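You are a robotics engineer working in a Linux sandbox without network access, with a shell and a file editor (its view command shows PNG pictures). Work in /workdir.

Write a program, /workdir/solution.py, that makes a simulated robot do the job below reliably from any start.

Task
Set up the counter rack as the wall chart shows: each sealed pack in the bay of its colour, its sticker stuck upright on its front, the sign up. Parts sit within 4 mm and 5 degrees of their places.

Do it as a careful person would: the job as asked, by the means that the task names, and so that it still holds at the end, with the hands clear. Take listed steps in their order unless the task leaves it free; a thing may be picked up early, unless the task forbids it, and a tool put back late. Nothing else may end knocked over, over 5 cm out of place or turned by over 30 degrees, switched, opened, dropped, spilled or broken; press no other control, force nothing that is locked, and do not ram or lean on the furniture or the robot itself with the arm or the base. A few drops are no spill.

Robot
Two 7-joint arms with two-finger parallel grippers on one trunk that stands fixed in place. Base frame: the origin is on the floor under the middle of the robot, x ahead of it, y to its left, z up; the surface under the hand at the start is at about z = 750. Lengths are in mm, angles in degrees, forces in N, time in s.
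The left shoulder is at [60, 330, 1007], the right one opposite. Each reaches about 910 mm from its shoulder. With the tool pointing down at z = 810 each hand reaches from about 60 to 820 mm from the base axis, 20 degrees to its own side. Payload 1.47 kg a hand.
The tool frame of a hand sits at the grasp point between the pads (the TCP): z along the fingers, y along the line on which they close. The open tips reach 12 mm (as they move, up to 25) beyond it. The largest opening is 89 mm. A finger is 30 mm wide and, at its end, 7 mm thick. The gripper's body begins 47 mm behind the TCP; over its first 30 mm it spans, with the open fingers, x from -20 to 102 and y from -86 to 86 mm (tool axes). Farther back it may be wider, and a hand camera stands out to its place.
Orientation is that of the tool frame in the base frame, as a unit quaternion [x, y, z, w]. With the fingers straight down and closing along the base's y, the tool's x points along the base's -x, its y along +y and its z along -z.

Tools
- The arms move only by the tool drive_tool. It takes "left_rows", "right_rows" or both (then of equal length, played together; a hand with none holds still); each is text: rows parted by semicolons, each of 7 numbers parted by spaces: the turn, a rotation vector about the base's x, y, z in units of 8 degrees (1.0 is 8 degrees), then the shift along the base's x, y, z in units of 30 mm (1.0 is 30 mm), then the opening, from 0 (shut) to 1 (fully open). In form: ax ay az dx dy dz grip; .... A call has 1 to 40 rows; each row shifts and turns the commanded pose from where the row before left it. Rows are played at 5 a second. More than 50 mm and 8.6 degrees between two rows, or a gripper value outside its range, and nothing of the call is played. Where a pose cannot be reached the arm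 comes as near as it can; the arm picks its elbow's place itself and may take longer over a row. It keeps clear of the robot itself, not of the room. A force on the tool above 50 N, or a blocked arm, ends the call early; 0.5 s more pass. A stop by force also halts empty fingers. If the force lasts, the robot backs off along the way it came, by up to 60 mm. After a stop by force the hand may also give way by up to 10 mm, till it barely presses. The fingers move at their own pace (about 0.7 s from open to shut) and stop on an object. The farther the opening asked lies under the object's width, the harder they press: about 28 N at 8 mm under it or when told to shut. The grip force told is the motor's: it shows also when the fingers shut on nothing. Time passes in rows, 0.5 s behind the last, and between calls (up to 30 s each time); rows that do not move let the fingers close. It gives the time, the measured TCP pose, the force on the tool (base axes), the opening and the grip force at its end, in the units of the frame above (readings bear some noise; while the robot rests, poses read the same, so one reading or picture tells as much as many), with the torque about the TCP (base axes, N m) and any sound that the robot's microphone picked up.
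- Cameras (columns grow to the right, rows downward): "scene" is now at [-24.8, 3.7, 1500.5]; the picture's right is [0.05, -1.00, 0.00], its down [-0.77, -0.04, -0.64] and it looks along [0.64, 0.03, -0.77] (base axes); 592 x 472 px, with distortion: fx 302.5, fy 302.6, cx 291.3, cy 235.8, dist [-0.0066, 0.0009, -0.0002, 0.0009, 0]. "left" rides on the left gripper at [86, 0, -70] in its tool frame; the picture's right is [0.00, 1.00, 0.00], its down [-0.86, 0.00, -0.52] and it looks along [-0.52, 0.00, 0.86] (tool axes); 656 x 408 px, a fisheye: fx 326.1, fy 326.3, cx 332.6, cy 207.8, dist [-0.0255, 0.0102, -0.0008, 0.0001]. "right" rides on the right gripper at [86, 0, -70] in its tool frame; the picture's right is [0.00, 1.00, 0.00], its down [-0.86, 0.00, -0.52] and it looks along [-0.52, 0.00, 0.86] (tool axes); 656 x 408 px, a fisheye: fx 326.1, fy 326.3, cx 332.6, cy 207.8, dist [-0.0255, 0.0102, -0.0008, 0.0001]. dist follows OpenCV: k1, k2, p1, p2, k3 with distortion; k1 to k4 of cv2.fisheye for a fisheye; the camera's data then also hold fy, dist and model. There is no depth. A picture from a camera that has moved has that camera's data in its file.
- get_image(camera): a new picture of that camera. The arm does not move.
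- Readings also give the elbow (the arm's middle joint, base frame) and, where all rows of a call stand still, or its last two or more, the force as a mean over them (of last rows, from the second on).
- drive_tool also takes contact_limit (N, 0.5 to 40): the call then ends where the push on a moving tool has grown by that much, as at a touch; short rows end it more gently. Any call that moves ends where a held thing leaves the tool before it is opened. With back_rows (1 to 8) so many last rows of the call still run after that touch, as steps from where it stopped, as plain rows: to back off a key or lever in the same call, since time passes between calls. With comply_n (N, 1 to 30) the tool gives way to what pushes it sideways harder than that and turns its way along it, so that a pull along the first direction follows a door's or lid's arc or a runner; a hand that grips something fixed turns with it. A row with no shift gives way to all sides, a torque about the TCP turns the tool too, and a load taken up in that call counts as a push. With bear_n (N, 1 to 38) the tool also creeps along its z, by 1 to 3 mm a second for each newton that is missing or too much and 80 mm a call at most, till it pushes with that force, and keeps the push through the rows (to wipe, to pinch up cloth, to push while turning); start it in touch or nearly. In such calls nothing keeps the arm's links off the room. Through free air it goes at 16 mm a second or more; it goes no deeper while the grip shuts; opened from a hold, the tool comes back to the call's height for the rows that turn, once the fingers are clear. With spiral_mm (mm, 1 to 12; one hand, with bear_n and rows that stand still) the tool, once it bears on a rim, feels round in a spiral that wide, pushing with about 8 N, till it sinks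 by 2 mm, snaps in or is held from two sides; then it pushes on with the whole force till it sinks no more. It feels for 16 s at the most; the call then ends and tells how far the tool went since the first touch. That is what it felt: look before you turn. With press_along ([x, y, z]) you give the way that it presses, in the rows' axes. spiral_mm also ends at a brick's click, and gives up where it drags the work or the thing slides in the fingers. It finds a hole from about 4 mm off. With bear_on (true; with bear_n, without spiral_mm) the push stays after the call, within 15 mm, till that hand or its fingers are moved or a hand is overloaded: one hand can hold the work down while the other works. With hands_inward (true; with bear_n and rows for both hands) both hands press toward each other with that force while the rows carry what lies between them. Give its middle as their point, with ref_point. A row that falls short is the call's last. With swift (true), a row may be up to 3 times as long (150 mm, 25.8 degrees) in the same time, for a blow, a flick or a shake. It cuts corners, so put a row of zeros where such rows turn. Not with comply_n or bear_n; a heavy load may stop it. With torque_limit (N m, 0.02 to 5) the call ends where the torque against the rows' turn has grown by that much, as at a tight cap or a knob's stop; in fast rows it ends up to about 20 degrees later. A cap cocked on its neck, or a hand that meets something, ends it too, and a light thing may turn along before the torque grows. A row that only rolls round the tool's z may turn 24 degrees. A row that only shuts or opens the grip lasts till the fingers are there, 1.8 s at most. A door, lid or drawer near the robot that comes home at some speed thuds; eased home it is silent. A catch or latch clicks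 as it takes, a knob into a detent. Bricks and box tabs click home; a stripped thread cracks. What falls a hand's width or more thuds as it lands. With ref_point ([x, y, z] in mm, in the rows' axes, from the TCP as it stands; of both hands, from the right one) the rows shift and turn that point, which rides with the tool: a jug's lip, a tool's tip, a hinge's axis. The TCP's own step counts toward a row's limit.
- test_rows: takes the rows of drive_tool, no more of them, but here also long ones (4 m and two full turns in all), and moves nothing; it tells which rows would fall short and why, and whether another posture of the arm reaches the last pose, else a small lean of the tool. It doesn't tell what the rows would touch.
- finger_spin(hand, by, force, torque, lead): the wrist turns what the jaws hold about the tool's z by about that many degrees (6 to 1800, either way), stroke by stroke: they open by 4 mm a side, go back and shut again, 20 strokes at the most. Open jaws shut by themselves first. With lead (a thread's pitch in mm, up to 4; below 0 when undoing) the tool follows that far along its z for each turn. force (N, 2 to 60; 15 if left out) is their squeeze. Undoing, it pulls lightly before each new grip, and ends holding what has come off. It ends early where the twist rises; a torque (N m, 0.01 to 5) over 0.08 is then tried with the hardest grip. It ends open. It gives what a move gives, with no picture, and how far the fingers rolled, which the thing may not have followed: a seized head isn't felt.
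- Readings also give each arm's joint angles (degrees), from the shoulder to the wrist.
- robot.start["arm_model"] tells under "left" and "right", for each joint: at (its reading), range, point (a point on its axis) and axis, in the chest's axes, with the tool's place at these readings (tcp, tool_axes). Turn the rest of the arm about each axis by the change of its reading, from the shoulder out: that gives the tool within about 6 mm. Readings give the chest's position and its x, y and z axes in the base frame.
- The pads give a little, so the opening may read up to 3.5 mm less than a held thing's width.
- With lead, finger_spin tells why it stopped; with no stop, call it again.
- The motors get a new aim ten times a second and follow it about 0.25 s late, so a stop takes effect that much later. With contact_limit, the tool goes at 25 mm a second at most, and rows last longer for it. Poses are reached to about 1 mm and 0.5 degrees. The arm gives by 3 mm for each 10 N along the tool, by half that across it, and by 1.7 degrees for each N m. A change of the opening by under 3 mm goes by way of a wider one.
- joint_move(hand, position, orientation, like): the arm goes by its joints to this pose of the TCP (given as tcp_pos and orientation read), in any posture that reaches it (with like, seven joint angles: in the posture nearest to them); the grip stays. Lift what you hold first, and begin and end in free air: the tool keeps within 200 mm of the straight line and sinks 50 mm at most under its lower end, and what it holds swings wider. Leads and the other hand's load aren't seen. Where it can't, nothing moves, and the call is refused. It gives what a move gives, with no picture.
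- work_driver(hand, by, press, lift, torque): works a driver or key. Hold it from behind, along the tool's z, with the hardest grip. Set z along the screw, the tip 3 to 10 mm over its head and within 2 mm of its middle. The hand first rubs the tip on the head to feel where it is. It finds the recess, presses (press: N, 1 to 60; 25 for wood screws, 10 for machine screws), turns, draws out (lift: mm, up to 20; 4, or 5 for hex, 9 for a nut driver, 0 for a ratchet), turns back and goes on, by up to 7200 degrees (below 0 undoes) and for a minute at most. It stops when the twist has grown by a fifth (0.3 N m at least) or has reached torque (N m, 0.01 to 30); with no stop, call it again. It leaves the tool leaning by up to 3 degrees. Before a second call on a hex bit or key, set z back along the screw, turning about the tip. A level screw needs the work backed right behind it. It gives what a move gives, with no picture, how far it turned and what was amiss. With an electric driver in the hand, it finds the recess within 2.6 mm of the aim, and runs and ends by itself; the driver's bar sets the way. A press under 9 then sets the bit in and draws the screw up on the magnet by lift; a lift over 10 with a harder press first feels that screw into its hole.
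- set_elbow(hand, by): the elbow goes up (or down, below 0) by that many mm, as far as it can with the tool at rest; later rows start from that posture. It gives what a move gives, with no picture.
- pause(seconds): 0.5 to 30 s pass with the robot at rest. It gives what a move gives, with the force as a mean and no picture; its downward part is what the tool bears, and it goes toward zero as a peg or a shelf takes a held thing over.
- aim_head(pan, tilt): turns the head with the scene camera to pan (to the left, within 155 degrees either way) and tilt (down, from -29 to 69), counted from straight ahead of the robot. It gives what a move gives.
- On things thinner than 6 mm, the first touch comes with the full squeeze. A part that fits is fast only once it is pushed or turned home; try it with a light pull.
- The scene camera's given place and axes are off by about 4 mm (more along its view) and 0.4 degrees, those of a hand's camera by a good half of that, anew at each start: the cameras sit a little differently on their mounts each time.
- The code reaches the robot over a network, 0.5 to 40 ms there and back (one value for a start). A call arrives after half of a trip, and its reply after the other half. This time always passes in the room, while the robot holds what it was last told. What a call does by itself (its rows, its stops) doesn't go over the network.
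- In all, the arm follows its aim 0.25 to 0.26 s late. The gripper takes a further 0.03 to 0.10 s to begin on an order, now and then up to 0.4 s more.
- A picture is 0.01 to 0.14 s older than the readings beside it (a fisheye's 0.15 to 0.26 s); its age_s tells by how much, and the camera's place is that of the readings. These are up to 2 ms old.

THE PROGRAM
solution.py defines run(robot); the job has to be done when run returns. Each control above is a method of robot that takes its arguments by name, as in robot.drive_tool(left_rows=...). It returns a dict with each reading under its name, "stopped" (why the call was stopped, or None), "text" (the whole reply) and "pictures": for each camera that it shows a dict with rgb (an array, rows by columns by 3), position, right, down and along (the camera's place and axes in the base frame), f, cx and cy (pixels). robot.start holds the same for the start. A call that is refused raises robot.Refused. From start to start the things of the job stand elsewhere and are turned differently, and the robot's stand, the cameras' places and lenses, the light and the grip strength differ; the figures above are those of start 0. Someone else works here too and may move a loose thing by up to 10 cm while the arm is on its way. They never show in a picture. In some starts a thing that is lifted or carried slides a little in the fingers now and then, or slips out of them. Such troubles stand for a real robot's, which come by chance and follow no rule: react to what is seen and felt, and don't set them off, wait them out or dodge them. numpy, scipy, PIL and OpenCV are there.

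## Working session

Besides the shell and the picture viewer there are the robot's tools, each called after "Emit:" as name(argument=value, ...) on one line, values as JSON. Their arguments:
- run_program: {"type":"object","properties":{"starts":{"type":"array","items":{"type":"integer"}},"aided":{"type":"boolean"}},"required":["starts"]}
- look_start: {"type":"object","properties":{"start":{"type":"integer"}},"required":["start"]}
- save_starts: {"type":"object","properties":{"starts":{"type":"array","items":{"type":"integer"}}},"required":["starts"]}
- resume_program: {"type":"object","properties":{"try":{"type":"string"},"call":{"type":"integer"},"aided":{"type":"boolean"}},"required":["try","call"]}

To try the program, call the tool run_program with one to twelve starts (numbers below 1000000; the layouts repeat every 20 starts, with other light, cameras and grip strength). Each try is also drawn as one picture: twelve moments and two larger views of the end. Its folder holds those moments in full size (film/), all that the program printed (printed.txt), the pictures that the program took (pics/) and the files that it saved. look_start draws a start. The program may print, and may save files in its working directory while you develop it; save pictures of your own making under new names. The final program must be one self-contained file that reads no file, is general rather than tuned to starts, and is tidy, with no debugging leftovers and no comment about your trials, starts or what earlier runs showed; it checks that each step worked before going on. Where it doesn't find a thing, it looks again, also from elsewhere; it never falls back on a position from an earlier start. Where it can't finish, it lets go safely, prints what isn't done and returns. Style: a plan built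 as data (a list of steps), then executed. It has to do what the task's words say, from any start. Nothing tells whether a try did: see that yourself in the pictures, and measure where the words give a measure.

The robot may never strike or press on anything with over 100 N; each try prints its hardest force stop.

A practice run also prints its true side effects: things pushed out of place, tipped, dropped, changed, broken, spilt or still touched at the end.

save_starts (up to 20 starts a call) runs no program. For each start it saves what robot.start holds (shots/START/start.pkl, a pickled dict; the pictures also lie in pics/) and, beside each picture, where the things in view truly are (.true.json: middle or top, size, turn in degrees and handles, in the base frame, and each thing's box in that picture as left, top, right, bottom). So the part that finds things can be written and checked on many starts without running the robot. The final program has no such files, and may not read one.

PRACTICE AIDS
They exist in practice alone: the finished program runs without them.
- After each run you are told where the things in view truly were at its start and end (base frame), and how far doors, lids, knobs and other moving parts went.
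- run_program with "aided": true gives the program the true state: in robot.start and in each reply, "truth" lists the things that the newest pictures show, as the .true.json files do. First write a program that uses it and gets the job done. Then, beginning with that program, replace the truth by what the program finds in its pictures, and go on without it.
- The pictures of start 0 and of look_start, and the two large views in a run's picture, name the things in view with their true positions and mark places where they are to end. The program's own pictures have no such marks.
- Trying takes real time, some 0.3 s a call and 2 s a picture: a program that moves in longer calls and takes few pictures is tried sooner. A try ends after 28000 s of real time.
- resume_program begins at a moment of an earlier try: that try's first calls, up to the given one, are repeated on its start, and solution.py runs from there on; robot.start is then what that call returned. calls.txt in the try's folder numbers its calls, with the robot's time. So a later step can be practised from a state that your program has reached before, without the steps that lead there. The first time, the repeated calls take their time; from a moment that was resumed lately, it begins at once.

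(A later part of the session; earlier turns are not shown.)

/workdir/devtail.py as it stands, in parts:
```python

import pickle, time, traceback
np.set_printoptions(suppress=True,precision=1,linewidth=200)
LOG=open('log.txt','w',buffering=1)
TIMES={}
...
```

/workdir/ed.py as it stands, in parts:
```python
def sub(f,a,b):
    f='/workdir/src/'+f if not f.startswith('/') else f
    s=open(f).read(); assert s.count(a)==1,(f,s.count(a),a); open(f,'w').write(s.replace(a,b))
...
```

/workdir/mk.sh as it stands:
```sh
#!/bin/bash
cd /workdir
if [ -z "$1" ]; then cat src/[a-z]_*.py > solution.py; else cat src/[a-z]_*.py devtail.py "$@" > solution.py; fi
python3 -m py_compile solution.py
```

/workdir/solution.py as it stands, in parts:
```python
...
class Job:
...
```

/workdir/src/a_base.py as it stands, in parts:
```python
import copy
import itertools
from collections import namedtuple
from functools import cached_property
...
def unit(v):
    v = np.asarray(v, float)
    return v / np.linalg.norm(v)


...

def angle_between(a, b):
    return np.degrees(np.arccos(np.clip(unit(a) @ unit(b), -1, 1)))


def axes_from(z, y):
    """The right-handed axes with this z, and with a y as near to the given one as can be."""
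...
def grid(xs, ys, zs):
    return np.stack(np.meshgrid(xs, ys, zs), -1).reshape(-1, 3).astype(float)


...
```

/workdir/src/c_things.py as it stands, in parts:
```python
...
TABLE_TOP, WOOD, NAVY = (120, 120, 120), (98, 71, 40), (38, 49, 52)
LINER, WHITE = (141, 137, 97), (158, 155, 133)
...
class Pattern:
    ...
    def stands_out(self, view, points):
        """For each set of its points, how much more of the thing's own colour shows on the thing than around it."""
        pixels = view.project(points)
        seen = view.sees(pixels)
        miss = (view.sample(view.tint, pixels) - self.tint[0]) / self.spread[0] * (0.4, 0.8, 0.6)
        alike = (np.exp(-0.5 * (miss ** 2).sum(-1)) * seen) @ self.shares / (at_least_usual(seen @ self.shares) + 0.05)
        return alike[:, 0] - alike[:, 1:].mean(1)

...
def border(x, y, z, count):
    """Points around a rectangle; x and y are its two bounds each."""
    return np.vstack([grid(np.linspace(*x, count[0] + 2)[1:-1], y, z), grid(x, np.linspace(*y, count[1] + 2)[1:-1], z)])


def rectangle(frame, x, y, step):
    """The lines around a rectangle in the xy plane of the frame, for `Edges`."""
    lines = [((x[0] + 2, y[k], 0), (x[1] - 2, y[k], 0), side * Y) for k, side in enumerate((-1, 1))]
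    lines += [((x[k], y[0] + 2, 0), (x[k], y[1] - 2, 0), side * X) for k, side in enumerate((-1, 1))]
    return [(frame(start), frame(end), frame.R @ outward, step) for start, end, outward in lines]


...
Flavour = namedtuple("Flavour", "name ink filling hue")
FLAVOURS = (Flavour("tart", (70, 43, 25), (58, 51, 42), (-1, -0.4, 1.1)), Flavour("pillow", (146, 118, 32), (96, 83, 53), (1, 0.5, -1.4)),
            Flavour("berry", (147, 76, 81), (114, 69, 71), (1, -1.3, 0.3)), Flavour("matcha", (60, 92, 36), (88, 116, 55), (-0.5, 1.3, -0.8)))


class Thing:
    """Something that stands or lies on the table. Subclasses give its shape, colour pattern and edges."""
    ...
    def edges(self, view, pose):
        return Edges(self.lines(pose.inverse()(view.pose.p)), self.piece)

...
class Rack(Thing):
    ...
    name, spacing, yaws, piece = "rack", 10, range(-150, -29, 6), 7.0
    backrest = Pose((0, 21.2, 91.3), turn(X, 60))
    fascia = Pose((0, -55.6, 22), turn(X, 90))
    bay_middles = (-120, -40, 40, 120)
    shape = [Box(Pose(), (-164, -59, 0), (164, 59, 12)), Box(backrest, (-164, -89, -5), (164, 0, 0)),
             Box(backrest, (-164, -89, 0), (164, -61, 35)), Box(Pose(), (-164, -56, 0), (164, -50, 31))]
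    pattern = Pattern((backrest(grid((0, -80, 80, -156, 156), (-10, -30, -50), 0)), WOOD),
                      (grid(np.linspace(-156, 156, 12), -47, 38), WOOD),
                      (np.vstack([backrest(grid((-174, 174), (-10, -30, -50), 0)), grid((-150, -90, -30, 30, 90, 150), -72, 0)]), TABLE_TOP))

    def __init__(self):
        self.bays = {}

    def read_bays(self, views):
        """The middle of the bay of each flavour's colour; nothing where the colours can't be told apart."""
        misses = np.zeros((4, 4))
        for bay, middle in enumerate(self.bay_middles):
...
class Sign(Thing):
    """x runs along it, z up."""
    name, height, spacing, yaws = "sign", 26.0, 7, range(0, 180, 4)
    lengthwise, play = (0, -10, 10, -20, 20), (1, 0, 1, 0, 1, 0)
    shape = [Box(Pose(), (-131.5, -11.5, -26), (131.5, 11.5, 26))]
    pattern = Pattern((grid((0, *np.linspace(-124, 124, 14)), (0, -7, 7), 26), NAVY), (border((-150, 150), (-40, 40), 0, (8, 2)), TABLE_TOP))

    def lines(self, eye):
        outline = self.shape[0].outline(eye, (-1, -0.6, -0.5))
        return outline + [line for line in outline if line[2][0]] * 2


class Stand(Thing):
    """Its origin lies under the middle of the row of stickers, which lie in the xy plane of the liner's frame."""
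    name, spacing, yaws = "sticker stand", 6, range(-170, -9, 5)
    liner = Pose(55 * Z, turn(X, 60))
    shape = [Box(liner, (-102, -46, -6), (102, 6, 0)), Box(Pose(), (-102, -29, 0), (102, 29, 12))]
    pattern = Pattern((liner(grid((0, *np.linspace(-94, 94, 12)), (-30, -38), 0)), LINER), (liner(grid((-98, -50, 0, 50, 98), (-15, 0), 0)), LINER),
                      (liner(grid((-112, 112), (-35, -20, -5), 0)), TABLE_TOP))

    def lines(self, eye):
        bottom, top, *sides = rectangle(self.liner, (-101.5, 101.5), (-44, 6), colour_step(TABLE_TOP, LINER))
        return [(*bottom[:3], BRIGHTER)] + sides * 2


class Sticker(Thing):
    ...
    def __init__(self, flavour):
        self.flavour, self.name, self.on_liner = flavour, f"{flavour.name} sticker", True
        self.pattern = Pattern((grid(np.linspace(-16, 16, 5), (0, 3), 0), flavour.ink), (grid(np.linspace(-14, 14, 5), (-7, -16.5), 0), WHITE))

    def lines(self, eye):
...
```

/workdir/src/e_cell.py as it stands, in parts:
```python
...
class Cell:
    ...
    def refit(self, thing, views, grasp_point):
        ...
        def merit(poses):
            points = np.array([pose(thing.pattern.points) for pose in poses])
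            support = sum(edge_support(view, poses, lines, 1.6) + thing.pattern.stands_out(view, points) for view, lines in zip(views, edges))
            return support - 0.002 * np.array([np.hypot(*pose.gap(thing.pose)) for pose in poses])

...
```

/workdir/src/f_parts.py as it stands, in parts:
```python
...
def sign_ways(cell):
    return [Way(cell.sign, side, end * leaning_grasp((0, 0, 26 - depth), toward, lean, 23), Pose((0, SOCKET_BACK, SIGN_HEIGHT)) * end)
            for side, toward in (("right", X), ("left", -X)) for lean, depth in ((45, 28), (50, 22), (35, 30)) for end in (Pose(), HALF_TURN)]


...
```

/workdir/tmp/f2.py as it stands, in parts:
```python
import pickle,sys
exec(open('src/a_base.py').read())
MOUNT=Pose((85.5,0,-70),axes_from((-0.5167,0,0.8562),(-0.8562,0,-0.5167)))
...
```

```bash
cd /workdir && cat > tmp/unused.py <<'EOF'
import ast,re,collections
src=open('solution.py').read(); t=ast.parse(src)
words=collections.Counter(re.findall(r'[A-Za-z_]\w*',src))
loads=collections.Counter()
for n in ast.walk(t):
    if isinstance(n,ast.Name) and isinstance(n.ctx,ast.Load): loads[n.id]+=1
    if isinstance(n,ast.Attribute) and isinstance(n.ctx,ast.Load): loads[n.attr]+=1
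for n in ast.walk(t):
    nm=None
    if isinstance(n,(ast.FunctionDef,ast.ClassDef)): nm=n.name
    elif isinstance(n,ast.Name) and isinstance(n.ctx,ast.Store): nm=n.id
    elif isinstance(n,ast.Attribute) and isinstance(n.ctx,ast.Store): nm=n.attr
    elif isinstance(n,ast.alias): nm=n.asname or n.name
    if nm and not loads[nm] and not nm.startswith('_'): print('unused',nm,n.lineno)
for f in ast.walk(t):
    if isinstance(f,ast.FunctionDef):
        used={n.id for n in ast.walk(f) if isinstance(n,ast.Name) and isinstance(n.ctx,ast.Load)}
        st={n.id for n in ast.walk(f) if isinstance(n,ast.Name) and isinstance(n.ctx,ast.Store)}|{a.arg for a in f.args.args}
        for x in st-used-{'self','_'}: print('local unused',f.name,x,f.lineno)
for i,l in enumerate(src.split('\n'),1):
    if len(l)>140: print(i,len(l),l.strip()[:60])
EOF
python3 tmp/unused.py; grep -n "#" solution.py | grep -v -- "-----"
```

```text
unused angle_between 31
unused run 1556
local unused lines eye 621
local unused lines top 678
local unused lines eye 678
local unused lines eye 691
local unused lines eye 709
504 142 Flavour("berry", (147, 76, 81), (114, 69, 71), (1, -1.3, 0.3
563 141 (np.vstack([backrest(grid((-174, 174), (-10, -30, -50), 0)),
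663 141 pattern = Pattern((grid((0, *np.linspace(-124, 124, 14)), (0
675 148 pattern = Pattern((liner(grid((0, *np.linspace(-94, 94, 12))
689 143 self.pattern = Pattern((grid(np.linspace(-16, 16, 5), (0, 3)
1013 142 support = sum(edge_support(view, poses, lines, 1.6) + thing.
1124 142 for side, toward in (("right", X), ("left", -X)) for lean, d
501:# A flavour's colour in print, its biscuits' colour, and the colour step into the top of a biscuit.
511:    lengthwise = (0,)  # shifts from which its ends are sought
512:    draggable = None  # the fingertips' pose on it while it is dragged
513:    play = None  # along and about which of its axes it can be seen to slide in the fingers
514:    pose, place = None, None  # in the base frame, and in the rack's once it sits there
912:    # seeing
1027:    # getting about
1091:# A way to fit a part: by which hand, with the tool's pose on the part, and with the part's place in the rack.
1094:# The openings to reach for a part, to squeeze it, while it is held, and to let it go; whether the other hand's camera
1095:# helps; how far short of its place it may stop; how near to its place it must then be seen (a pack's tilt is hard to
1096:# see, and is set by its bay); and the way in, as offsets from its place in the rack's axes.
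1155:    # planning
1207:    # picking up
1268:    # fitting
1378:    # poses
1397:    # fetching
1451:    # sticking
1474:            if held and fit < 0.95:  # it may hang twisted
```

```bash
cd /workdir && cat > tmp/e.py <<'EOF'
from ed import *
sub('a_base.py','''import copy
import itertools
''','''"""Sets up the counter rack as the wall chart shows: the packs in their bays, a sticker on each, the posts, the sign.

The hand cameras find each thing by its colours, then fit a model of it to its edges. The job is a list of steps (see
`Job.plan`); each step checks its own result, and one that goes wrong is begun anew after a fresh look over the table.
"""
import copy
import itertools
''')
sub('a_base.py','''def angle_between(a, b):
    return np.degrees(np.arccos(np.clip(unit(a) @ unit(b), -1, 1)))


''','')
sub('c_things.py','''FLAVOURS = (Flavour("tart", (70, 43, 25), (58, 51, 42), (-1, -0.4, 1.1)), Flavour("pillow", (146, 118, 32), (96, 83, 53), (1, 0.5, -1.4)),
            Flavour("berry", (147, 76, 81), (114, 69, 71), (1, -1.3, 0.3)), Flavour("matcha", (60, 92, 36), (88, 116, 55), (-0.5, 1.3, -0.8)))
''','''FLAVOURS = (Flavour("tart", (70, 43, 25), (58, 51, 42), (-1, -0.4, 1.1)),
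            Flavour("pillow", (146, 118, 32), (96, 83, 53), (1, 0.5, -1.4)),
            Flavour("berry", (147, 76, 81), (114, 69, 71), (1, -1.3, 0.3)),
            Flavour("matcha", (60, 92, 36), (88, 116, 55), (-0.5, 1.3, -0.8)))
''')
sub('c_things.py','''(np.vstack([backrest(grid((-174, 174), (-10, -30, -50), 0)), grid((-150, -90, -30, 30, 90, 150), -72, 0)]), TABLE_TOP))''',
'''(np.vstack([backrest(grid((-174, 174), (-10, -30, -50), 0)), grid(np.linspace(-150, 150, 6), -72, 0)]), TABLE_TOP))''')
sub('c_things.py','''26), NAVY), (border((-150, 150), (-40, 40), 0, (8, 2)), TABLE_TOP))''','''26), NAVY),
                      (border((-150, 150), (-40, 40), 0, (8, 2)), TABLE_TOP))''')
sub('c_things.py','''(-30, -38), 0)), LINER), (liner(grid((-98, -50, 0, 50, 98), (-15, 0), 0)), LINER),''','''(-30, -38), 0)), LINER),
                      (liner(grid((-98, -50, 0, 50, 98), (-15, 0), 0)), LINER),''')
sub('c_things.py','''        bottom, top, *sides = rectangle(''','''        bottom, _, *sides = rectangle(''')
sub('c_things.py','''(0, 3), 0), flavour.ink), (grid(np.linspace(-14, 14, 5), (-7, -16.5), 0), WHITE))''','''(0, 3), 0), flavour.ink),
                               (grid(np.linspace(-14, 14, 5), (-7, -16.5), 0), WHITE))''')
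sub('e_cell.py','''thing.pattern.stands_out(view, points) for view, lines in zip(views, edges))''','''thing.pattern.stands_out(view, points)
                          for view, lines in zip(views, edges))''')
sub('f_parts.py','''(("right", X), ("left", -X)) for lean, depth in''','''(("right", X), ("left", -X))
            for lean, depth in''')
sub('/workdir/devtail.py','''import pickle, time, traceback
''','''import pickle, time, traceback
def angle_between(a, b): return np.degrees(np.arccos(np.clip(unit(a) @ unit(b), -1, 1)))
''')
EOF
PYTHONPATH=. python3 tmp/e.py && ./mk.sh && python3 tmp/unused.py && diff tmp/solution_042.py solution.py | grep -c '^[<>]'; cat dev.py | head -20
```

```text
unused run 1564
local unused lines eye 624
local unused lines eye 683
local unused lines eye 697
local unused lines eye 715
34
import pickle,sys,glob,os,json
for f in sorted(glob.glob('/workdir/src/[a-y]_*.py')): exec(compile(open(f).read(),f,'exec'))
np.set_printoptions(suppress=True,precision=2,linewidth=170)
def load(f): return pickle.load(open(f,'rb'))
def start(s): return load(f'/workdir/shots/{s}/start.pkl')
def mounts(s):
    st=start(s); return {h:mount_error_from(st['pictures'][h],st[h+'_grip_width'])[0] for h in ('left','right')}
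def save(f,im,gain=1.0): cv2.imwrite(f,cv2.cvtColor(np.clip(im*float(gain),0,255).astype(np.uint8),cv2.COLOR_RGB2BGR))
def gridview(v,T,a0,a1,b0,b1,res=0.25,step=10,gain=1.5,label=''):
    a=np.arange(a0,a1,res)+res/2; b=np.arange(b1,b0,-res)-res/2
    P=T(np.stack(np.broadcast_arrays(a[None,:],b[:,None],0),-1))
    im=v.sample(v.rgb,v.project(P),cv2.INTER_CUBIC)
    im=np.clip(im*float(gain),0,255).astype(np.uint8); ov=im.copy()
    for a in range(int(np.ceil(a0/step))*step,int(a1)+1,step):
        x=int(round((a-a0)/res-.5)); cv2.line(ov,(x,0),(x,im.shape[0]),(0,255,255),1)
    for b in range(int(np.ceil(b0/step))*step,int(b1)+1,step):
        y=int(round((b1-b)/res-.5)); cv2.line(ov,(0,y),(im.shape[1],y),(0,255,255),1)
    im=cv2.addWeighted(im,0.75,ov,0.25,0)
    for a in range(int(np.ceil(a0/step/2))*step*2,int(a1)+1,step*2):
        cv2.putText(im,str(a),(int((a-a0)/res)-8,im.shape[0]-3),0,0.38,(255,255,0),1)
```

Emit:
run_program(starts=[150,151,152,153,154,155,156,157,158,159,1260,1261], aided=false)

```text
start 150: the program ran to its end; ended at 635 s after 365 calls; force stops 0; side effects: none; picture: runs/043_start150/film.png
truly, at the start (base frame, mm): counter rack middle [632.0, 70.0, 796.0], turned -88.0 degrees; sealed tart pack middle [570.0, 403.0, 763.0], turned 179.0 degrees; tart sticker middle [649.0, -211.0, 805.0], turned -88.0 degrees; sealed pillow biscuit pack middle [489.0, 257.0, 763.0], turned -127.0 degrees; pillow biscuit sticker middle [653.0, -311.0, 805.0], turned -88.0 degrees; sealed berry biscuit pack middle [486.0, 421.0, 763.0], turned 180.0 degrees; berry biscuit sticker middle [647.0, -161.0, 805.0], turned -88.0 degrees; sealed matcha biscuit pack middle [645.0, 334.0, 763.0], turned -178.0 degrees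; matcha biscuit sticker middle [651.0, -261.0, 805.0], turned -88.0 degrees; sign post middle [454.0, 30.0, 757.0], turned -145.0 degrees; sign post middle [518.0, 8.0, 757.0], turned -129.0 degrees; shop sign middle [512.0, -239.0, 776.0], turned -69.0 degrees; sticker stand middle [650.0, -236.0, 780.0], turned -88.0 degrees
truly, at the end (base frame, mm): counter rack middle [632.0, 70.0, 796.0], turned -88.0 degrees; sealed tart pack middle [624.0, 191.0, 824.0], turned -88.0 degrees; tart sticker middle [613.0, 189.0, 831.0], turned -88.0 degrees; sealed pillow biscuit pack middle [627.0, 110.0, 824.0], turned -88.0 degrees; pillow biscuit sticker middle [615.0, 111.0, 830.0], turned -88.0 degrees; sealed berry biscuit pack middle [630.0, 30.0, 824.0], turned -88.0 degrees; berry biscuit sticker middle [619.0, 28.0, 832.0], turned -88.0 degrees; sealed matcha biscuit pack middle [632.0, -50.0, 824.0], turned -88.0 degrees; matcha biscuit sticker middle [621.0, -52.0, 831.0], turned -88.0 degrees; sign post middle [681.0, -49.0, 847.0], turned 92.0 degrees; sign post middle [673.0, 191.0, 847.0], turned -88.0 degrees; shop sign middle [677.0, 71.0, 940.0], turned 92.0 degrees

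start 151: the program ran to its end; ended at 624 s after 362 calls; force stops 0; side effects: none; picture: runs/043_start151/film.png
truly, at the start (base frame, mm): counter rack middle [510.0, 74.0, 796.0], turned -97.0 degrees; sealed tart pack middle [473.0, 373.0, 763.0], turned -177.0 degrees; tart sticker middle [485.0, -228.0, 805.0], turned -84.0 degrees; sealed pillow biscuit pack middle [369.0, 237.0, 763.0], turned -173.0 degrees; pillow biscuit sticker middle [496.0, -328.0, 805.0], turned -84.0 degrees; sealed berry biscuit pack middle [379.0, 417.0, 763.0], turned 178.0 degrees; berry biscuit sticker middle [479.0, -178.0, 805.0], turned -84.0 degrees; sealed matcha biscuit pack middle [548.0, 353.0, 763.0], turned 178.0 degrees; matcha biscuit sticker middle [490.0, -278.0, 805.0], turned -84.0 degrees; sign post middle [341.0, 71.0, 757.0], turned -142.0 degrees; sign post middle [395.0, 67.0, 757.0], turned -138.0 degrees; shop sign middle [358.0, -174.0, 776.0], turned -81.0 degrees; sticker stand middle [488.0, -253.0, 780.0], turned -84.0 degrees; mix label middle [635.0, -180.0, 750.0], turned -78.0 degrees; tongs middle [650.0, 25.0, 765.0], turned -84.0 degrees; tart label middle [685.0, -165.0, 750.0], turned -98.0 degrees
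truly, at the end (base frame, mm): counter rack middle [511.0, 74.0, 796.0], turned -97.0 degrees; sealed tart pack middle [522.0, 195.0, 824.0], turned -97.0 degrees; tart sticker middle [511.0, 196.0, 830.0], turned -97.0 degrees; sealed pillow biscuit pack middle [512.0, 116.0, 824.0], turned -97.0 degrees; pillow biscuit sticker middle [501.0, 119.0, 830.0], turned -97.0 degrees; sealed berry biscuit pack middle [502.0, 36.0, 824.0], turned -97.0 degrees; berry biscuit sticker middle [491.0, 36.0, 831.0], turned -97.0 degrees; sealed matcha biscuit pack middle [493.0, -44.0, 824.0], turned -97.0 degrees; matcha biscuit sticker middle [480.0, -44.0, 831.0], turned -97.0 degrees; sign post middle [570.0, 187.0, 847.0], turned -97.0 degrees; sign post middle [541.0, -51.0, 847.0], turned 83.0 degrees; shop sign middle [556.0, 69.0, 940.0], turned 83.0 degrees; blue marker pen middle [647.0, -688.0, 822.0], turned -57.0 degrees; mesh pen holder middle [620.0, -716.0, 796.0], turned -86.0 degrees

start 152: the program ran to its end; ended at 678 s after 386 calls; force stops 0; side effects: none; picture: runs/043_start152/film.png
truly, at the start (base frame, mm): counter rack middle [688.0, -26.0, 796.0], turned -90.0 degrees; sealed tart pack middle [596.0, 268.0, 763.0], turned -179.0 degrees; tart sticker middle [695.0, -314.0, 805.0], turned -83.0 degrees; sealed pillow biscuit pack middle [543.0, 131.0, 763.0], turned 112.0 degrees; pillow biscuit sticker middle [707.0, -413.0, 805.0], turned -83.0 degrees; sealed berry biscuit pack middle [516.0, 297.0, 763.0], turned 175.0 degrees; berry biscuit sticker middle [690.0, -264.0, 805.0], turned -83.0 degrees; sealed matcha biscuit pack middle [692.0, 232.0, 763.0], turned -176.0 degrees; matcha biscuit sticker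 middle [701.0, -364.0, 805.0], turned -83.0 degrees; sign post middle [520.0, -40.0, 757.0], turned -135.0 degrees; sign post middle [580.0, -44.0, 757.0], turned -121.0 degrees; shop sign middle [535.0, -274.0, 776.0], turned -109.0 degrees
truly, at the end (base frame, mm): counter rack middle [688.0, -26.0, 796.0], turned -90.0 degrees; sealed tart pack middle [684.0, 94.0, 824.0], turned -90.0 degrees; tart sticker middle [673.0, 93.0, 831.0], turned -90.0 degrees; sealed pillow biscuit pack middle [684.0, 14.0, 824.0], turned -90.0 degrees; pillow biscuit sticker middle [673.0, 15.0, 830.0], turned -90.0 degrees; sealed berry biscuit pack middle [684.0, -65.0, 824.0], turned -90.0 degrees; berry biscuit sticker middle [673.0, -64.0, 831.0], turned -90.0 degrees; sealed matcha biscuit pack middle [684.0, -146.0, 824.0], turned -90.0 degrees; matcha biscuit sticker middle [673.0, -146.0, 831.0], turned -90.0 degrees; sign post middle [733.0, 94.0, 847.0], turned 90.0 degrees; sign post middle [733.0, -146.0, 847.0], turned 90.0 degrees; shop sign middle [732.0, -26.0, 940.0], turned 90.0 degrees; batch card middle [270.0, 778.0, 871.0], turned -4.0 degrees
seat the first pack: the fingers didn't get round the berry pack

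start 153: the program ran to its end; ended at 697 s after 384 calls; force stops 0; side effects: none; picture: runs/043_start153/film.png
truly, at the start (base frame, mm): counter rack middle [571.0, -8.0, 796.0], turned -86.0 degrees; sealed tart pack middle [515.0, 270.0, 763.0], turned -179.0 degrees; tart sticker middle [564.0, -317.0, 805.0], turned -92.0 degrees; sealed pillow biscuit pack middle [414.0, 161.0, 763.0], turned 172.0 degrees; pillow biscuit sticker middle [560.0, -417.0, 805.0], turned -92.0 degrees; sealed berry biscuit pack middle [406.0, 313.0, 763.0], turned 174.0 degrees; berry biscuit sticker middle [565.0, -267.0, 805.0], turned -92.0 degrees; sealed matcha biscuit pack middle [600.0, 242.0, 763.0], turned -178.0 degrees; matcha biscuit sticker middle [562.0, -367.0, 805.0], turned -92.0 degrees; sign post middle [400.0, -87.0, 757.0], turned -129.0 degrees; sign post middle [466.0, -63.0, 757.0], turned -123.0 degrees; shop sign middle [466.0, -331.0, 776.0], turned -89.0 degrees; sticker stand middle [563.0, -342.0, 780.0], turned -92.0 degrees; mix label middle [685.0, -280.0, 750.0], turned -78.0 degrees; tongs middle [700.0, -75.0, 765.0], turned -84.0 degrees; tart label middle [735.0, -265.0, 750.0], turned -98.0 degrees
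truly, at the end (base frame, mm): counter rack middle [571.0, -8.0, 796.0], turned -86.0 degrees; sealed tart pack middle [559.0, 111.0, 824.0], turned -86.0 degrees; tart sticker middle [548.0, 112.0, 832.0], turned -85.0 degrees; sealed pillow biscuit pack middle [564.0, 33.0, 824.0], turned -86.0 degrees; pillow biscuit sticker middle [553.0, 34.0, 831.0], turned -85.0 degrees; sealed berry biscuit pack middle [571.0, -47.0, 824.0], turned -86.0 degrees; berry biscuit sticker middle [559.0, -48.0, 831.0], turned -85.0 degrees; sealed matcha biscuit pack middle [577.0, -126.0, 824.0], turned -86.0 degrees; matcha biscuit sticker middle [566.0, -127.0, 831.0], turned -86.0 degrees; sign post middle [625.0, -125.0, 847.0], turned 94.0 degrees; sign post middle [607.0, 115.0, 847.0], turned -86.0 degrees; shop sign middle [616.0, -5.0, 940.0], turned 94.0 degrees; sticker stand middle [562.0, -342.0, 780.0], turned -92.0 degrees
seat the second pack: the fingers didn't get round the pillow pack

start 154: the program ran to its end; ended at 922 s after 517 calls; force stops 0; side effects: none; picture: runs/043_start154/film.png
truly, at the start (base frame, mm): counter rack middle [527.0, -38.0, 796.0], turned -93.0 degrees; sealed tart pack middle [457.0, 295.0, 763.0], turned -179.0 degrees; tart sticker middle [561.0, -314.0, 805.0], turned -100.0 degrees; sealed pillow biscuit pack middle [386.0, 138.0, 763.0], turned -175.0 degrees; pillow biscuit sticker middle [543.0, -413.0, 805.0], turned -100.0 degrees; sealed berry biscuit pack middle [358.0, 306.0, 763.0], turned 19.0 degrees; berry biscuit sticker middle [570.0, -265.0, 805.0], turned -100.0 degrees; sealed matcha biscuit pack middle [544.0, 258.0, 763.0], turned -179.0 degrees; matcha biscuit sticker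 middle [552.0, -364.0, 805.0], turned -100.0 degrees; sign post middle [343.0, -26.0, 757.0], turned -128.0 degrees; sign post middle [428.0, -34.0, 757.0], turned -125.0 degrees; shop sign middle [378.0, -326.0, 776.0], turned 107.0 degrees; sticker stand middle [557.0, -339.0, 780.0], turned -100.0 degrees; weighing bowl middle [670.0, 270.0, 784.0], turned -90.0 degrees; mix label middle [635.0, -280.0, 750.0], turned -78.0 degrees; backing paper middle [635.0, -280.0, 750.0], turned -78.0 degrees
truly, at the end (base frame, mm): counter rack middle [527.0, -39.0, 796.0], turned -93.0 degrees; sealed tart pack middle [530.0, 81.0, 824.0], turned -93.0 degrees; tart sticker middle [519.0, 82.0, 832.0], turned -93.0 degrees; sealed pillow biscuit pack middle [526.0, 1.0, 824.0], turned -93.0 degrees; pillow biscuit sticker middle [514.0, 2.0, 830.0], turned -93.0 degrees; sealed berry biscuit pack middle [521.0, -78.0, 824.0], turned -93.0 degrees; berry biscuit sticker middle [510.0, -78.0, 831.0], turned -93.0 degrees; sealed matcha biscuit pack middle [517.0, -158.0, 824.0], turned -93.0 degrees; matcha biscuit sticker middle [506.0, -158.0, 831.0], turned -93.0 degrees; sign post middle [579.0, 79.0, 847.0], turned -93.0 degrees; sign post middle [566.0, -161.0, 847.0], turned 87.0 degrees; shop sign middle [573.0, -41.0, 940.0], turned -93.0 degrees; sticker stand middle [556.0, -339.0, 780.0], turned -100.0 degrees
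seat the third pack: the fingers didn't get round the tart pack
stand the left post: the left hand didn't arrive (stopped in row 9 (left hand): the held thing left the tool; the commanded pose is now the measured one)
stand the left post: the post won't go in

start 155: the program ran to its end; ended at 958 s after 509 calls; force stops 0; side effects: none; picture: runs/043_start155/film.png
truly, at the start (base frame, mm): counter rack middle [668.0, -33.0, 796.0], turned -88.0 degrees; sealed tart pack middle [604.0, 270.0, 763.0], turned -178.0 degrees; tart sticker middle [706.0, -297.0, 805.0], turned -99.0 degrees; sealed pillow biscuit pack middle [521.0, 153.0, 763.0], turned 73.0 degrees; pillow biscuit sticker middle [691.0, -396.0, 805.0], turned -99.0 degrees; sealed berry biscuit pack middle [513.0, 323.0, 763.0], turned 176.0 degrees; berry biscuit sticker middle [714.0, -248.0, 805.0], turned -99.0 degrees; sealed matcha biscuit pack middle [692.0, 216.0, 763.0], turned -180.0 degrees; matcha biscuit sticker middle [699.0, -346.0, 805.0], turned -99.0 degrees; sign post middle [486.0, -88.0, 757.0], turned -122.0 degrees; sign post middle [547.0, -80.0, 757.0], turned -120.0 degrees; shop sign middle [608.0, -356.0, 776.0], turned -99.0 degrees; sticker stand middle [702.0, -322.0, 780.0], turned -99.0 degrees
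truly, at the end (base frame, mm): counter rack middle [668.0, -33.0, 796.0], turned -88.0 degrees; sealed tart pack middle [660.0, 86.0, 824.0], turned -88.0 degrees; tart sticker middle [649.0, 84.0, 831.0], turned -88.0 degrees; sealed pillow biscuit pack middle [663.0, 6.0, 824.0], turned -88.0 degrees; pillow biscuit sticker middle [652.0, 6.0, 831.0], turned -87.0 degrees; sealed berry biscuit pack middle [666.0, -73.0, 824.0], turned -88.0 degrees; berry biscuit sticker middle [654.0, -74.0, 830.0], turned -88.0 degrees; sealed matcha biscuit pack middle [669.0, -154.0, 824.0], turned -88.0 degrees; matcha biscuit sticker middle [658.0, -154.0, 831.0], turned -88.0 degrees; sign post middle [709.0, 89.0, 847.0], turned -88.0 degrees; sign post middle [718.0, -151.0, 847.0], turned 92.0 degrees; shop sign middle [668.0, -244.0, 805.0], turned 0.0 degrees; batch card middle [270.0, 778.0, 871.0], turned -4.0 degrees
put up the sign: the right hand didn't arrive (stopped in row 29 (right hand): the held thing left the tool; the commanded pose is now the measured one)
put up the sign: the part isn't to be seen
put up the sign: the part isn't to be seen
put up the sign: the part isn't to be seen
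put up the sign: the part isn't to be seen
Not done: put up the sign

start 156: the program ran to its end; ended at 612 s after 362 calls; force stops 0; side effects: none; picture: runs/043_start156/film.png
truly, at the start (base frame, mm): counter rack middle [601.0, -17.0, 796.0], turned -92.0 degrees; sealed tart pack middle [555.0, 243.0, 763.0], turned 168.0 degrees; tart sticker middle [578.0, -341.0, 805.0], turned -73.0 degrees; sealed pillow biscuit pack middle [463.0, 126.0, 763.0], turned -170.0 degrees; pillow biscuit sticker middle [608.0, -436.0, 805.0], turned -73.0 degrees; sealed berry biscuit pack middle [458.0, 309.0, 763.0], turned -170.0 degrees; berry biscuit sticker middle [563.0, -293.0, 805.0], turned -73.0 degrees; sealed matcha biscuit pack middle [649.0, 279.0, 763.0], turned -180.0 degrees; matcha biscuit sticker middle [593.0, -388.0, 805.0], turned -73.0 degrees; sign post middle [448.0, -36.0, 757.0], turned -120.0 degrees; sign post middle [506.0, -45.0, 757.0], turned -123.0 degrees; shop sign middle [447.0, -271.0, 776.0], turned -85.0 degrees; sticker stand middle [586.0, -364.0, 780.0], turned -73.0 degrees; weighing bowl middle [770.0, 270.0, 784.0], turned -90.0 degrees
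truly, at the end (base frame, mm): counter rack middle [602.0, -17.0, 796.0], turned -92.0 degrees; sealed tart pack middle [602.0, 102.0, 824.0], turned -92.0 degrees; tart sticker middle [591.0, 103.0, 831.0], turned -92.0 degrees; sealed pillow biscuit pack middle [599.0, 24.0, 824.0], turned -92.0 degrees; pillow biscuit sticker middle [588.0, 25.0, 831.0], turned -93.0 degrees; sealed berry biscuit pack middle [597.0, -55.0, 824.0], turned -92.0 degrees; berry biscuit sticker middle [585.0, -54.0, 831.0], turned -92.0 degrees; sealed matcha biscuit pack middle [594.0, -135.0, 824.0], turned -92.0 degrees; matcha biscuit sticker middle [582.0, -135.0, 831.0], turned -92.0 degrees; sign post middle [651.0, 102.0, 847.0], turned -92.0 degrees; sign post middle [642.0, -139.0, 847.0], turned 88.0 degrees; shop sign middle [646.0, -18.0, 940.0], turned 88.0 degrees; sticker stand middle [585.0, -365.0, 780.0], turned -72.0 degrees

start 157: the program ran to its end; ended at 641 s after 369 calls; force stops 0; side effects: none; picture: runs/043_start157/film.png
truly, at the start (base frame, mm): counter rack middle [522.0, -2.0, 796.0], turned -85.0 degrees; sealed tart pack middle [435.0, 340.0, 763.0], turned -175.0 degrees; tart sticker middle [501.0, -267.0, 805.0], turned -106.0 degrees; sealed pillow biscuit pack middle [379.0, 200.0, 763.0], turned 155.0 degrees; pillow biscuit sticker middle [474.0, -363.0, 805.0], turned -106.0 degrees; sealed berry biscuit pack middle [353.0, 356.0, 763.0], turned -176.0 degrees; berry biscuit sticker middle [515.0, -219.0, 805.0], turned -106.0 degrees; sealed matcha biscuit pack middle [543.0, 280.0, 763.0], turned -180.0 degrees; matcha biscuit sticker middle [487.0, -315.0, 805.0], turned -106.0 degrees; sign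 post middle [359.0, 19.0, 757.0], turned -131.0 degrees; sign post middle [421.0, -39.0, 757.0], turned -113.0 degrees; shop sign middle [388.0, -279.0, 776.0], turned -93.0 degrees; sticker stand middle [494.0, -291.0, 780.0], turned -106.0 degrees; mix label middle [635.0, -230.0, 750.0], turned -78.0 degrees; weighing bowl middle [670.0, 320.0, 784.0], turned -90.0 degrees; tongs middle [650.0, -25.0, 765.0], turned -84.0 degrees
truly, at the end (base frame, mm): counter rack middle [523.0, -2.0, 796.0], turned -85.0 degrees; sealed tart pack middle [509.0, 118.0, 824.0], turned -85.0 degrees; tart sticker middle [498.0, 117.0, 830.0], turned -85.0 degrees; sealed pillow biscuit pack middle [516.0, 38.0, 824.0], turned -85.0 degrees; pillow biscuit sticker middle [504.0, 37.0, 830.0], turned -85.0 degrees; sealed berry biscuit pack middle [522.0, -42.0, 824.0], turned -85.0 degrees; berry biscuit sticker middle [510.0, -43.0, 830.0], turned -85.0 degrees; sealed matcha biscuit pack middle [529.0, -121.0, 824.0], turned -85.0 degrees; matcha biscuit sticker middle [517.0, -122.0, 831.0], turned -85.0 degrees; sign post middle [558.0, 122.0, 847.0], turned -85.0 degrees; sign post middle [577.0, -118.0, 847.0], turned 95.0 degrees; shop sign middle [568.0, 2.0, 940.0], turned 95.0 degrees; blue marker pen middle [647.0, -738.0, 822.0], turned -57.0 degrees; sticker stand middle [494.0, -291.0, 780.0], turned -106.0 degrees

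start 158: the program ran to its end; ended at 644 s after 366 calls; force stops 0; side effects: none; picture: runs/043_start158/film.png
truly, at the start (base frame, mm): counter rack middle [677.0, 69.0, 796.0], turned -90.0 degrees; sealed tart pack middle [609.0, 400.0, 763.0], turned -12.0 degrees; tart sticker middle [697.0, -196.0, 805.0], turned -97.0 degrees; sealed pillow biscuit pack middle [518.0, 258.0, 763.0], turned 173.0 degrees; pillow biscuit sticker middle [685.0, -296.0, 805.0], turned -97.0 degrees; sealed berry biscuit pack middle [505.0, 399.0, 763.0], turned 170.0 degrees; berry biscuit sticker middle [704.0, -147.0, 805.0], turned -97.0 degrees; sealed matcha biscuit pack middle [698.0, 353.0, 763.0], turned 178.0 degrees; matcha biscuit sticker middle [691.0, -246.0, 805.0], turned -97.0 degrees; sign post middle [496.0, 72.0, 757.0], turned -116.0 degrees; sign post middle [547.0, 60.0, 757.0], turned -125.0 degrees; shop sign middle [543.0, -177.0, 776.0], turned -73.0 degrees; sticker stand middle [694.0, -221.0, 780.0], turned -97.0 degrees; mix label middle [785.0, -180.0, 750.0], turned -78.0 degrees
truly, at the end (base frame, mm): counter rack middle [678.0, 69.0, 796.0], turned -90.0 degrees; sealed tart pack middle [673.0, 189.0, 824.0], turned -90.0 degrees; tart sticker middle [662.0, 190.0, 831.0], turned -90.0 degrees; sealed pillow biscuit pack middle [674.0, 110.0, 824.0], turned -90.0 degrees; pillow biscuit sticker middle [663.0, 111.0, 832.0], turned -90.0 degrees; sealed berry biscuit pack middle [674.0, 28.0, 824.0], turned -90.0 degrees; berry biscuit sticker middle [663.0, 28.0, 831.0], turned -90.0 degrees; sealed matcha biscuit pack middle [675.0, -51.0, 824.0], turned -90.0 degrees; matcha biscuit sticker middle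 [663.0, -51.0, 831.0], turned -90.0 degrees; sign post middle [722.0, 190.0, 847.0], turned -90.0 degrees; sign post middle [723.0, -50.0, 847.0], turned -90.0 degrees; shop sign middle [722.0, 69.0, 940.0], turned 90.0 degrees; batch card middle [270.0, 878.0, 871.0], turned -4.0 degrees

start 159: the program ran to its end; ended at 628 s after 354 calls; force stops 0; side effects: none; picture: runs/043_start159/film.png
truly, at the start (base frame, mm): counter rack middle [578.0, -3.0, 796.0], turned -90.0 degrees; sealed tart pack middle [512.0, 293.0, 763.0], turned -178.0 degrees; tart sticker middle [590.0, -305.0, 805.0], turned -102.0 degrees; sealed pillow biscuit pack middle [435.0, 158.0, 763.0], turned 138.0 degrees; pillow biscuit sticker middle [568.0, -403.0, 805.0], turned -102.0 degrees; sealed berry biscuit pack middle [422.0, 314.0, 763.0], turned 175.0 degrees; berry biscuit sticker middle [601.0, -256.0, 805.0], turned -102.0 degrees; sealed matcha biscuit pack middle [593.0, 249.0, 763.0], turned 171.0 degrees; matcha biscuit sticker middle [579.0, -354.0, 805.0], turned -102.0 degrees; sign post middle [414.0, -16.0, 757.0], turned -117.0 degrees; sign post middle [462.0, -27.0, 757.0], turned -121.0 degrees; shop sign middle [439.0, -272.0, 776.0], turned -75.0 degrees; sticker stand middle [584.0, -330.0, 780.0], turned -102.0 degrees; weighing bowl middle [720.0, 270.0, 784.0], turned -90.0 degrees; mix label middle [685.0, -280.0, 750.0], turned -78.0 degrees; tongs middle [700.0, -75.0, 765.0], turned -84.0 degrees
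truly, at the end (base frame, mm): counter rack middle [578.0, -3.0, 796.0], turned -90.0 degrees; sealed tart pack middle [575.0, 119.0, 824.0], turned -90.0 degrees; tart sticker middle [564.0, 118.0, 832.0], turned -90.0 degrees; sealed pillow biscuit pack middle [575.0, 36.0, 824.0], turned -90.0 degrees; pillow biscuit sticker middle [563.0, 36.0, 830.0], turned -90.0 degrees; sealed berry biscuit pack middle [575.0, -43.0, 824.0], turned -90.0 degrees; berry biscuit sticker middle [563.0, -43.0, 830.0], turned -90.0 degrees; sealed matcha biscuit pack middle [574.0, -121.0, 824.0], turned -90.0 degrees; matcha biscuit sticker middle [564.0, -122.0, 832.0], turned -90.0 degrees; sign post middle [624.0, 117.0, 847.0], turned -90.0 degrees; sign post middle [623.0, -123.0, 847.0], turned 90.0 degrees; shop sign middle [623.0, -3.0, 940.0], turned 90.0 degrees

start 1260: the program ran to its end; ended at 653 s after 365 calls; force stops 0; side effects: none; picture: runs/043_start1260/film.png
truly, at the start (base frame, mm): counter rack middle [601.0, 83.0, 796.0], turned -91.0 degrees; sealed tart pack middle [560.0, 411.0, 763.0], turned -176.0 degrees; tart sticker middle [621.0, -212.0, 805.0], turned -85.0 degrees; sealed pillow biscuit pack middle [483.0, 229.0, 763.0], turned -173.0 degrees; pillow biscuit sticker middle [629.0, -312.0, 805.0], turned -85.0 degrees; sealed berry biscuit pack middle [459.0, 392.0, 763.0], turned 175.0 degrees; berry biscuit sticker middle [617.0, -162.0, 805.0], turned -85.0 degrees; sealed matcha biscuit pack middle [644.0, 352.0, 763.0], turned 177.0 degrees; matcha biscuit sticker middle [625.0, -262.0, 805.0], turned -85.0 degrees; sign post middle [445.0, 56.0, 757.0], turned -131.0 degrees; sign post middle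 [497.0, 17.0, 757.0], turned -143.0 degrees; shop sign middle [507.0, -229.0, 776.0], turned -94.0 degrees; sticker stand middle [623.0, -237.0, 780.0], turned -85.0 degrees; mix label middle [735.0, -180.0, 750.0], turned -78.0 degrees; tongs middle [750.0, 25.0, 765.0], turned -84.0 degrees; tart label middle [785.0, -165.0, 750.0], turned -98.0 degrees
truly, at the end (base frame, mm): counter rack middle [602.0, 83.0, 796.0], turned -91.0 degrees; sealed tart pack middle [601.0, 201.0, 824.0], turned -91.0 degrees; tart sticker middle [589.0, 199.0, 831.0], turned -91.0 degrees; sealed pillow biscuit pack middle [599.0, 123.0, 824.0], turned -91.0 degrees; pillow biscuit sticker middle [587.0, 123.0, 830.0], turned -91.0 degrees; sealed berry biscuit pack middle [597.0, 45.0, 824.0], turned -91.0 degrees; berry biscuit sticker middle [585.0, 44.0, 830.0], turned -91.0 degrees; sealed matcha biscuit pack middle [596.0, -36.0, 824.0], turned -91.0 degrees; matcha biscuit sticker middle [583.0, -38.0, 830.0], turned -91.0 degrees; sign post middle [649.0, 202.0, 847.0], turned -92.0 degrees; sign post middle [644.0, -38.0, 847.0], turned 88.0 degrees; shop sign middle [646.0, 83.0, 940.0], turned 89.0 degrees

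start 1261: the program ran to its end; ended at 665 s after 393 calls; force stops 0; side effects: none; picture: runs/043_start1261/film.png
truly, at the start (base frame, mm): counter rack middle [515.0, 51.0, 796.0], turned -87.0 degrees; sealed tart pack middle [461.0, 412.0, 763.0], turned -175.0 degrees; tart sticker middle [477.0, -229.0, 805.0], turned -82.0 degrees; sealed pillow biscuit pack middle [357.0, 243.0, 763.0], turned -175.0 degrees; pillow biscuit sticker middle [491.0, -328.0, 805.0], turned -82.0 degrees; sealed berry biscuit pack middle [364.0, 408.0, 763.0], turned 20.0 degrees; berry biscuit sticker middle [470.0, -179.0, 805.0], turned -82.0 degrees; sealed matcha biscuit pack middle [548.0, 329.0, 763.0], turned 177.0 degrees; matcha biscuit sticker middle [484.0, -278.0, 805.0], turned -82.0 degrees; sign post middle [369.0, 18.0, 757.0], turned -132.0 degrees; sign post middle [409.0, 81.0, 757.0], turned -135.0 degrees; shop sign middle [374.0, -226.0, 776.0], turned -85.0 degrees; tongs middle [650.0, 25.0, 765.0], turned -84.0 degrees; sticker stand middle [481.0, -253.0, 780.0], turned -82.0 degrees; weighing bowl middle [670.0, 370.0, 784.0], turned -90.0 degrees; mix label middle [635.0, -180.0, 750.0], turned -78.0 degrees
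truly, at the end (base frame, mm): counter rack middle [516.0, 51.0, 796.0], turned -87.0 degrees; sealed tart pack middle [505.0, 170.0, 824.0], turned -87.0 degrees; tart sticker middle [493.0, 169.0, 831.0], turned -86.0 degrees; sealed pillow biscuit pack middle [510.0, 90.0, 824.0], turned -87.0 degrees; pillow biscuit sticker middle [498.0, 90.0, 831.0], turned -87.0 degrees; sealed berry biscuit pack middle [514.0, 12.0, 824.0], turned -87.0 degrees; berry biscuit sticker middle [503.0, 11.0, 832.0], turned -87.0 degrees; sealed matcha biscuit pack middle [519.0, -69.0, 824.0], turned -87.0 degrees; matcha biscuit sticker middle [508.0, -69.0, 832.0], turned -86.0 degrees; sign post middle [554.0, 174.0, 847.0], turned -87.0 degrees; sign post middle [567.0, -66.0, 847.0], turned 93.0 degrees; shop sign middle [561.0, 54.0, 940.0], turned 94.0 degrees; blue marker pen middle [647.0, -688.0, 822.0], turned -57.0 degrees; mesh pen holder middle [620.0, -716.0, 796.0], turned -86.0 degrees
```

```bash
cd /workdir && ls runs/043_start155/film && ls runs/043_start155/pics/*.png | xargs -n1 basename | tail -45 | tr '\n' ' '; echo; sed -n 325,360p runs/043_start155/calls.txt | tr '\n' ';'
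```

```text
00_0s.png
01_45s.png
02_68s.png
03_115s.png
04_166s.png
05_235s.png
06_298s.png
07_416s.png
08_581s.png
09_765s.png
10_850s.png
11_958s.png
340_right.png 349_right.png 351_left.png 354_right.png 356_left.png 361_right.png 363_left.png 370_right.png 375_right.png 383_right.png 390_left.png 395_left.png 401_right.png 407_left.png 411_left.png 416_right.png 421_left.png 424_left.png 430_right.png 436_left.png 441_left.png 448_right.png 453_left.png 457_left.png 461_right.png 466_left.png 469_left.png 474_right.png 481_left.png 486_left.png 492_right.png 497_left.png 501_left.png 507_right.png 512_left.png 515_left.png 520_right.png 527_left.png 532_left.png 538_right.png 543_left.png 547_left.png 552_right.png 558_left.png 561_left.png 
325 582.3 s pause;326 582.4 s get_image;327 582.6 s test_rows;328 583.7 s drive_tool;329 586.9 s drive_tool;330 587.9 s pause;331 587.9 s get_image;332 589.4 s drive_tool;333 595.7 s drive_tool;334 596.9 s drive_tool;335 600.5 s joint_move;336 607.1 s joint_move;337 608.0 s drive_tool;338 609.0 s pause;339 609.0 s get_image;340 610.0 s drive_tool;341 616.5 s joint_move;342 622.9 s joint_move;343 623.8 s drive_tool;344 624.8 s pause;345 624.9 s get_image;346 625.8 s drive_tool;347 632.8 s joint_move;348 633.7 s drive_tool;349 634.7 s pause;350 634.7 s get_image;351 634.8 s test_rows;352 637.1 s drive_tool;353 639.0 s test_rows;354 641.1 s drive_tool;355 642.1 s pause;356 642.2 s get_image;357 642.2 s test_rows;358 644.3 s drive_tool;359 650.3 s joint_move;360 651.3 s pause;
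```

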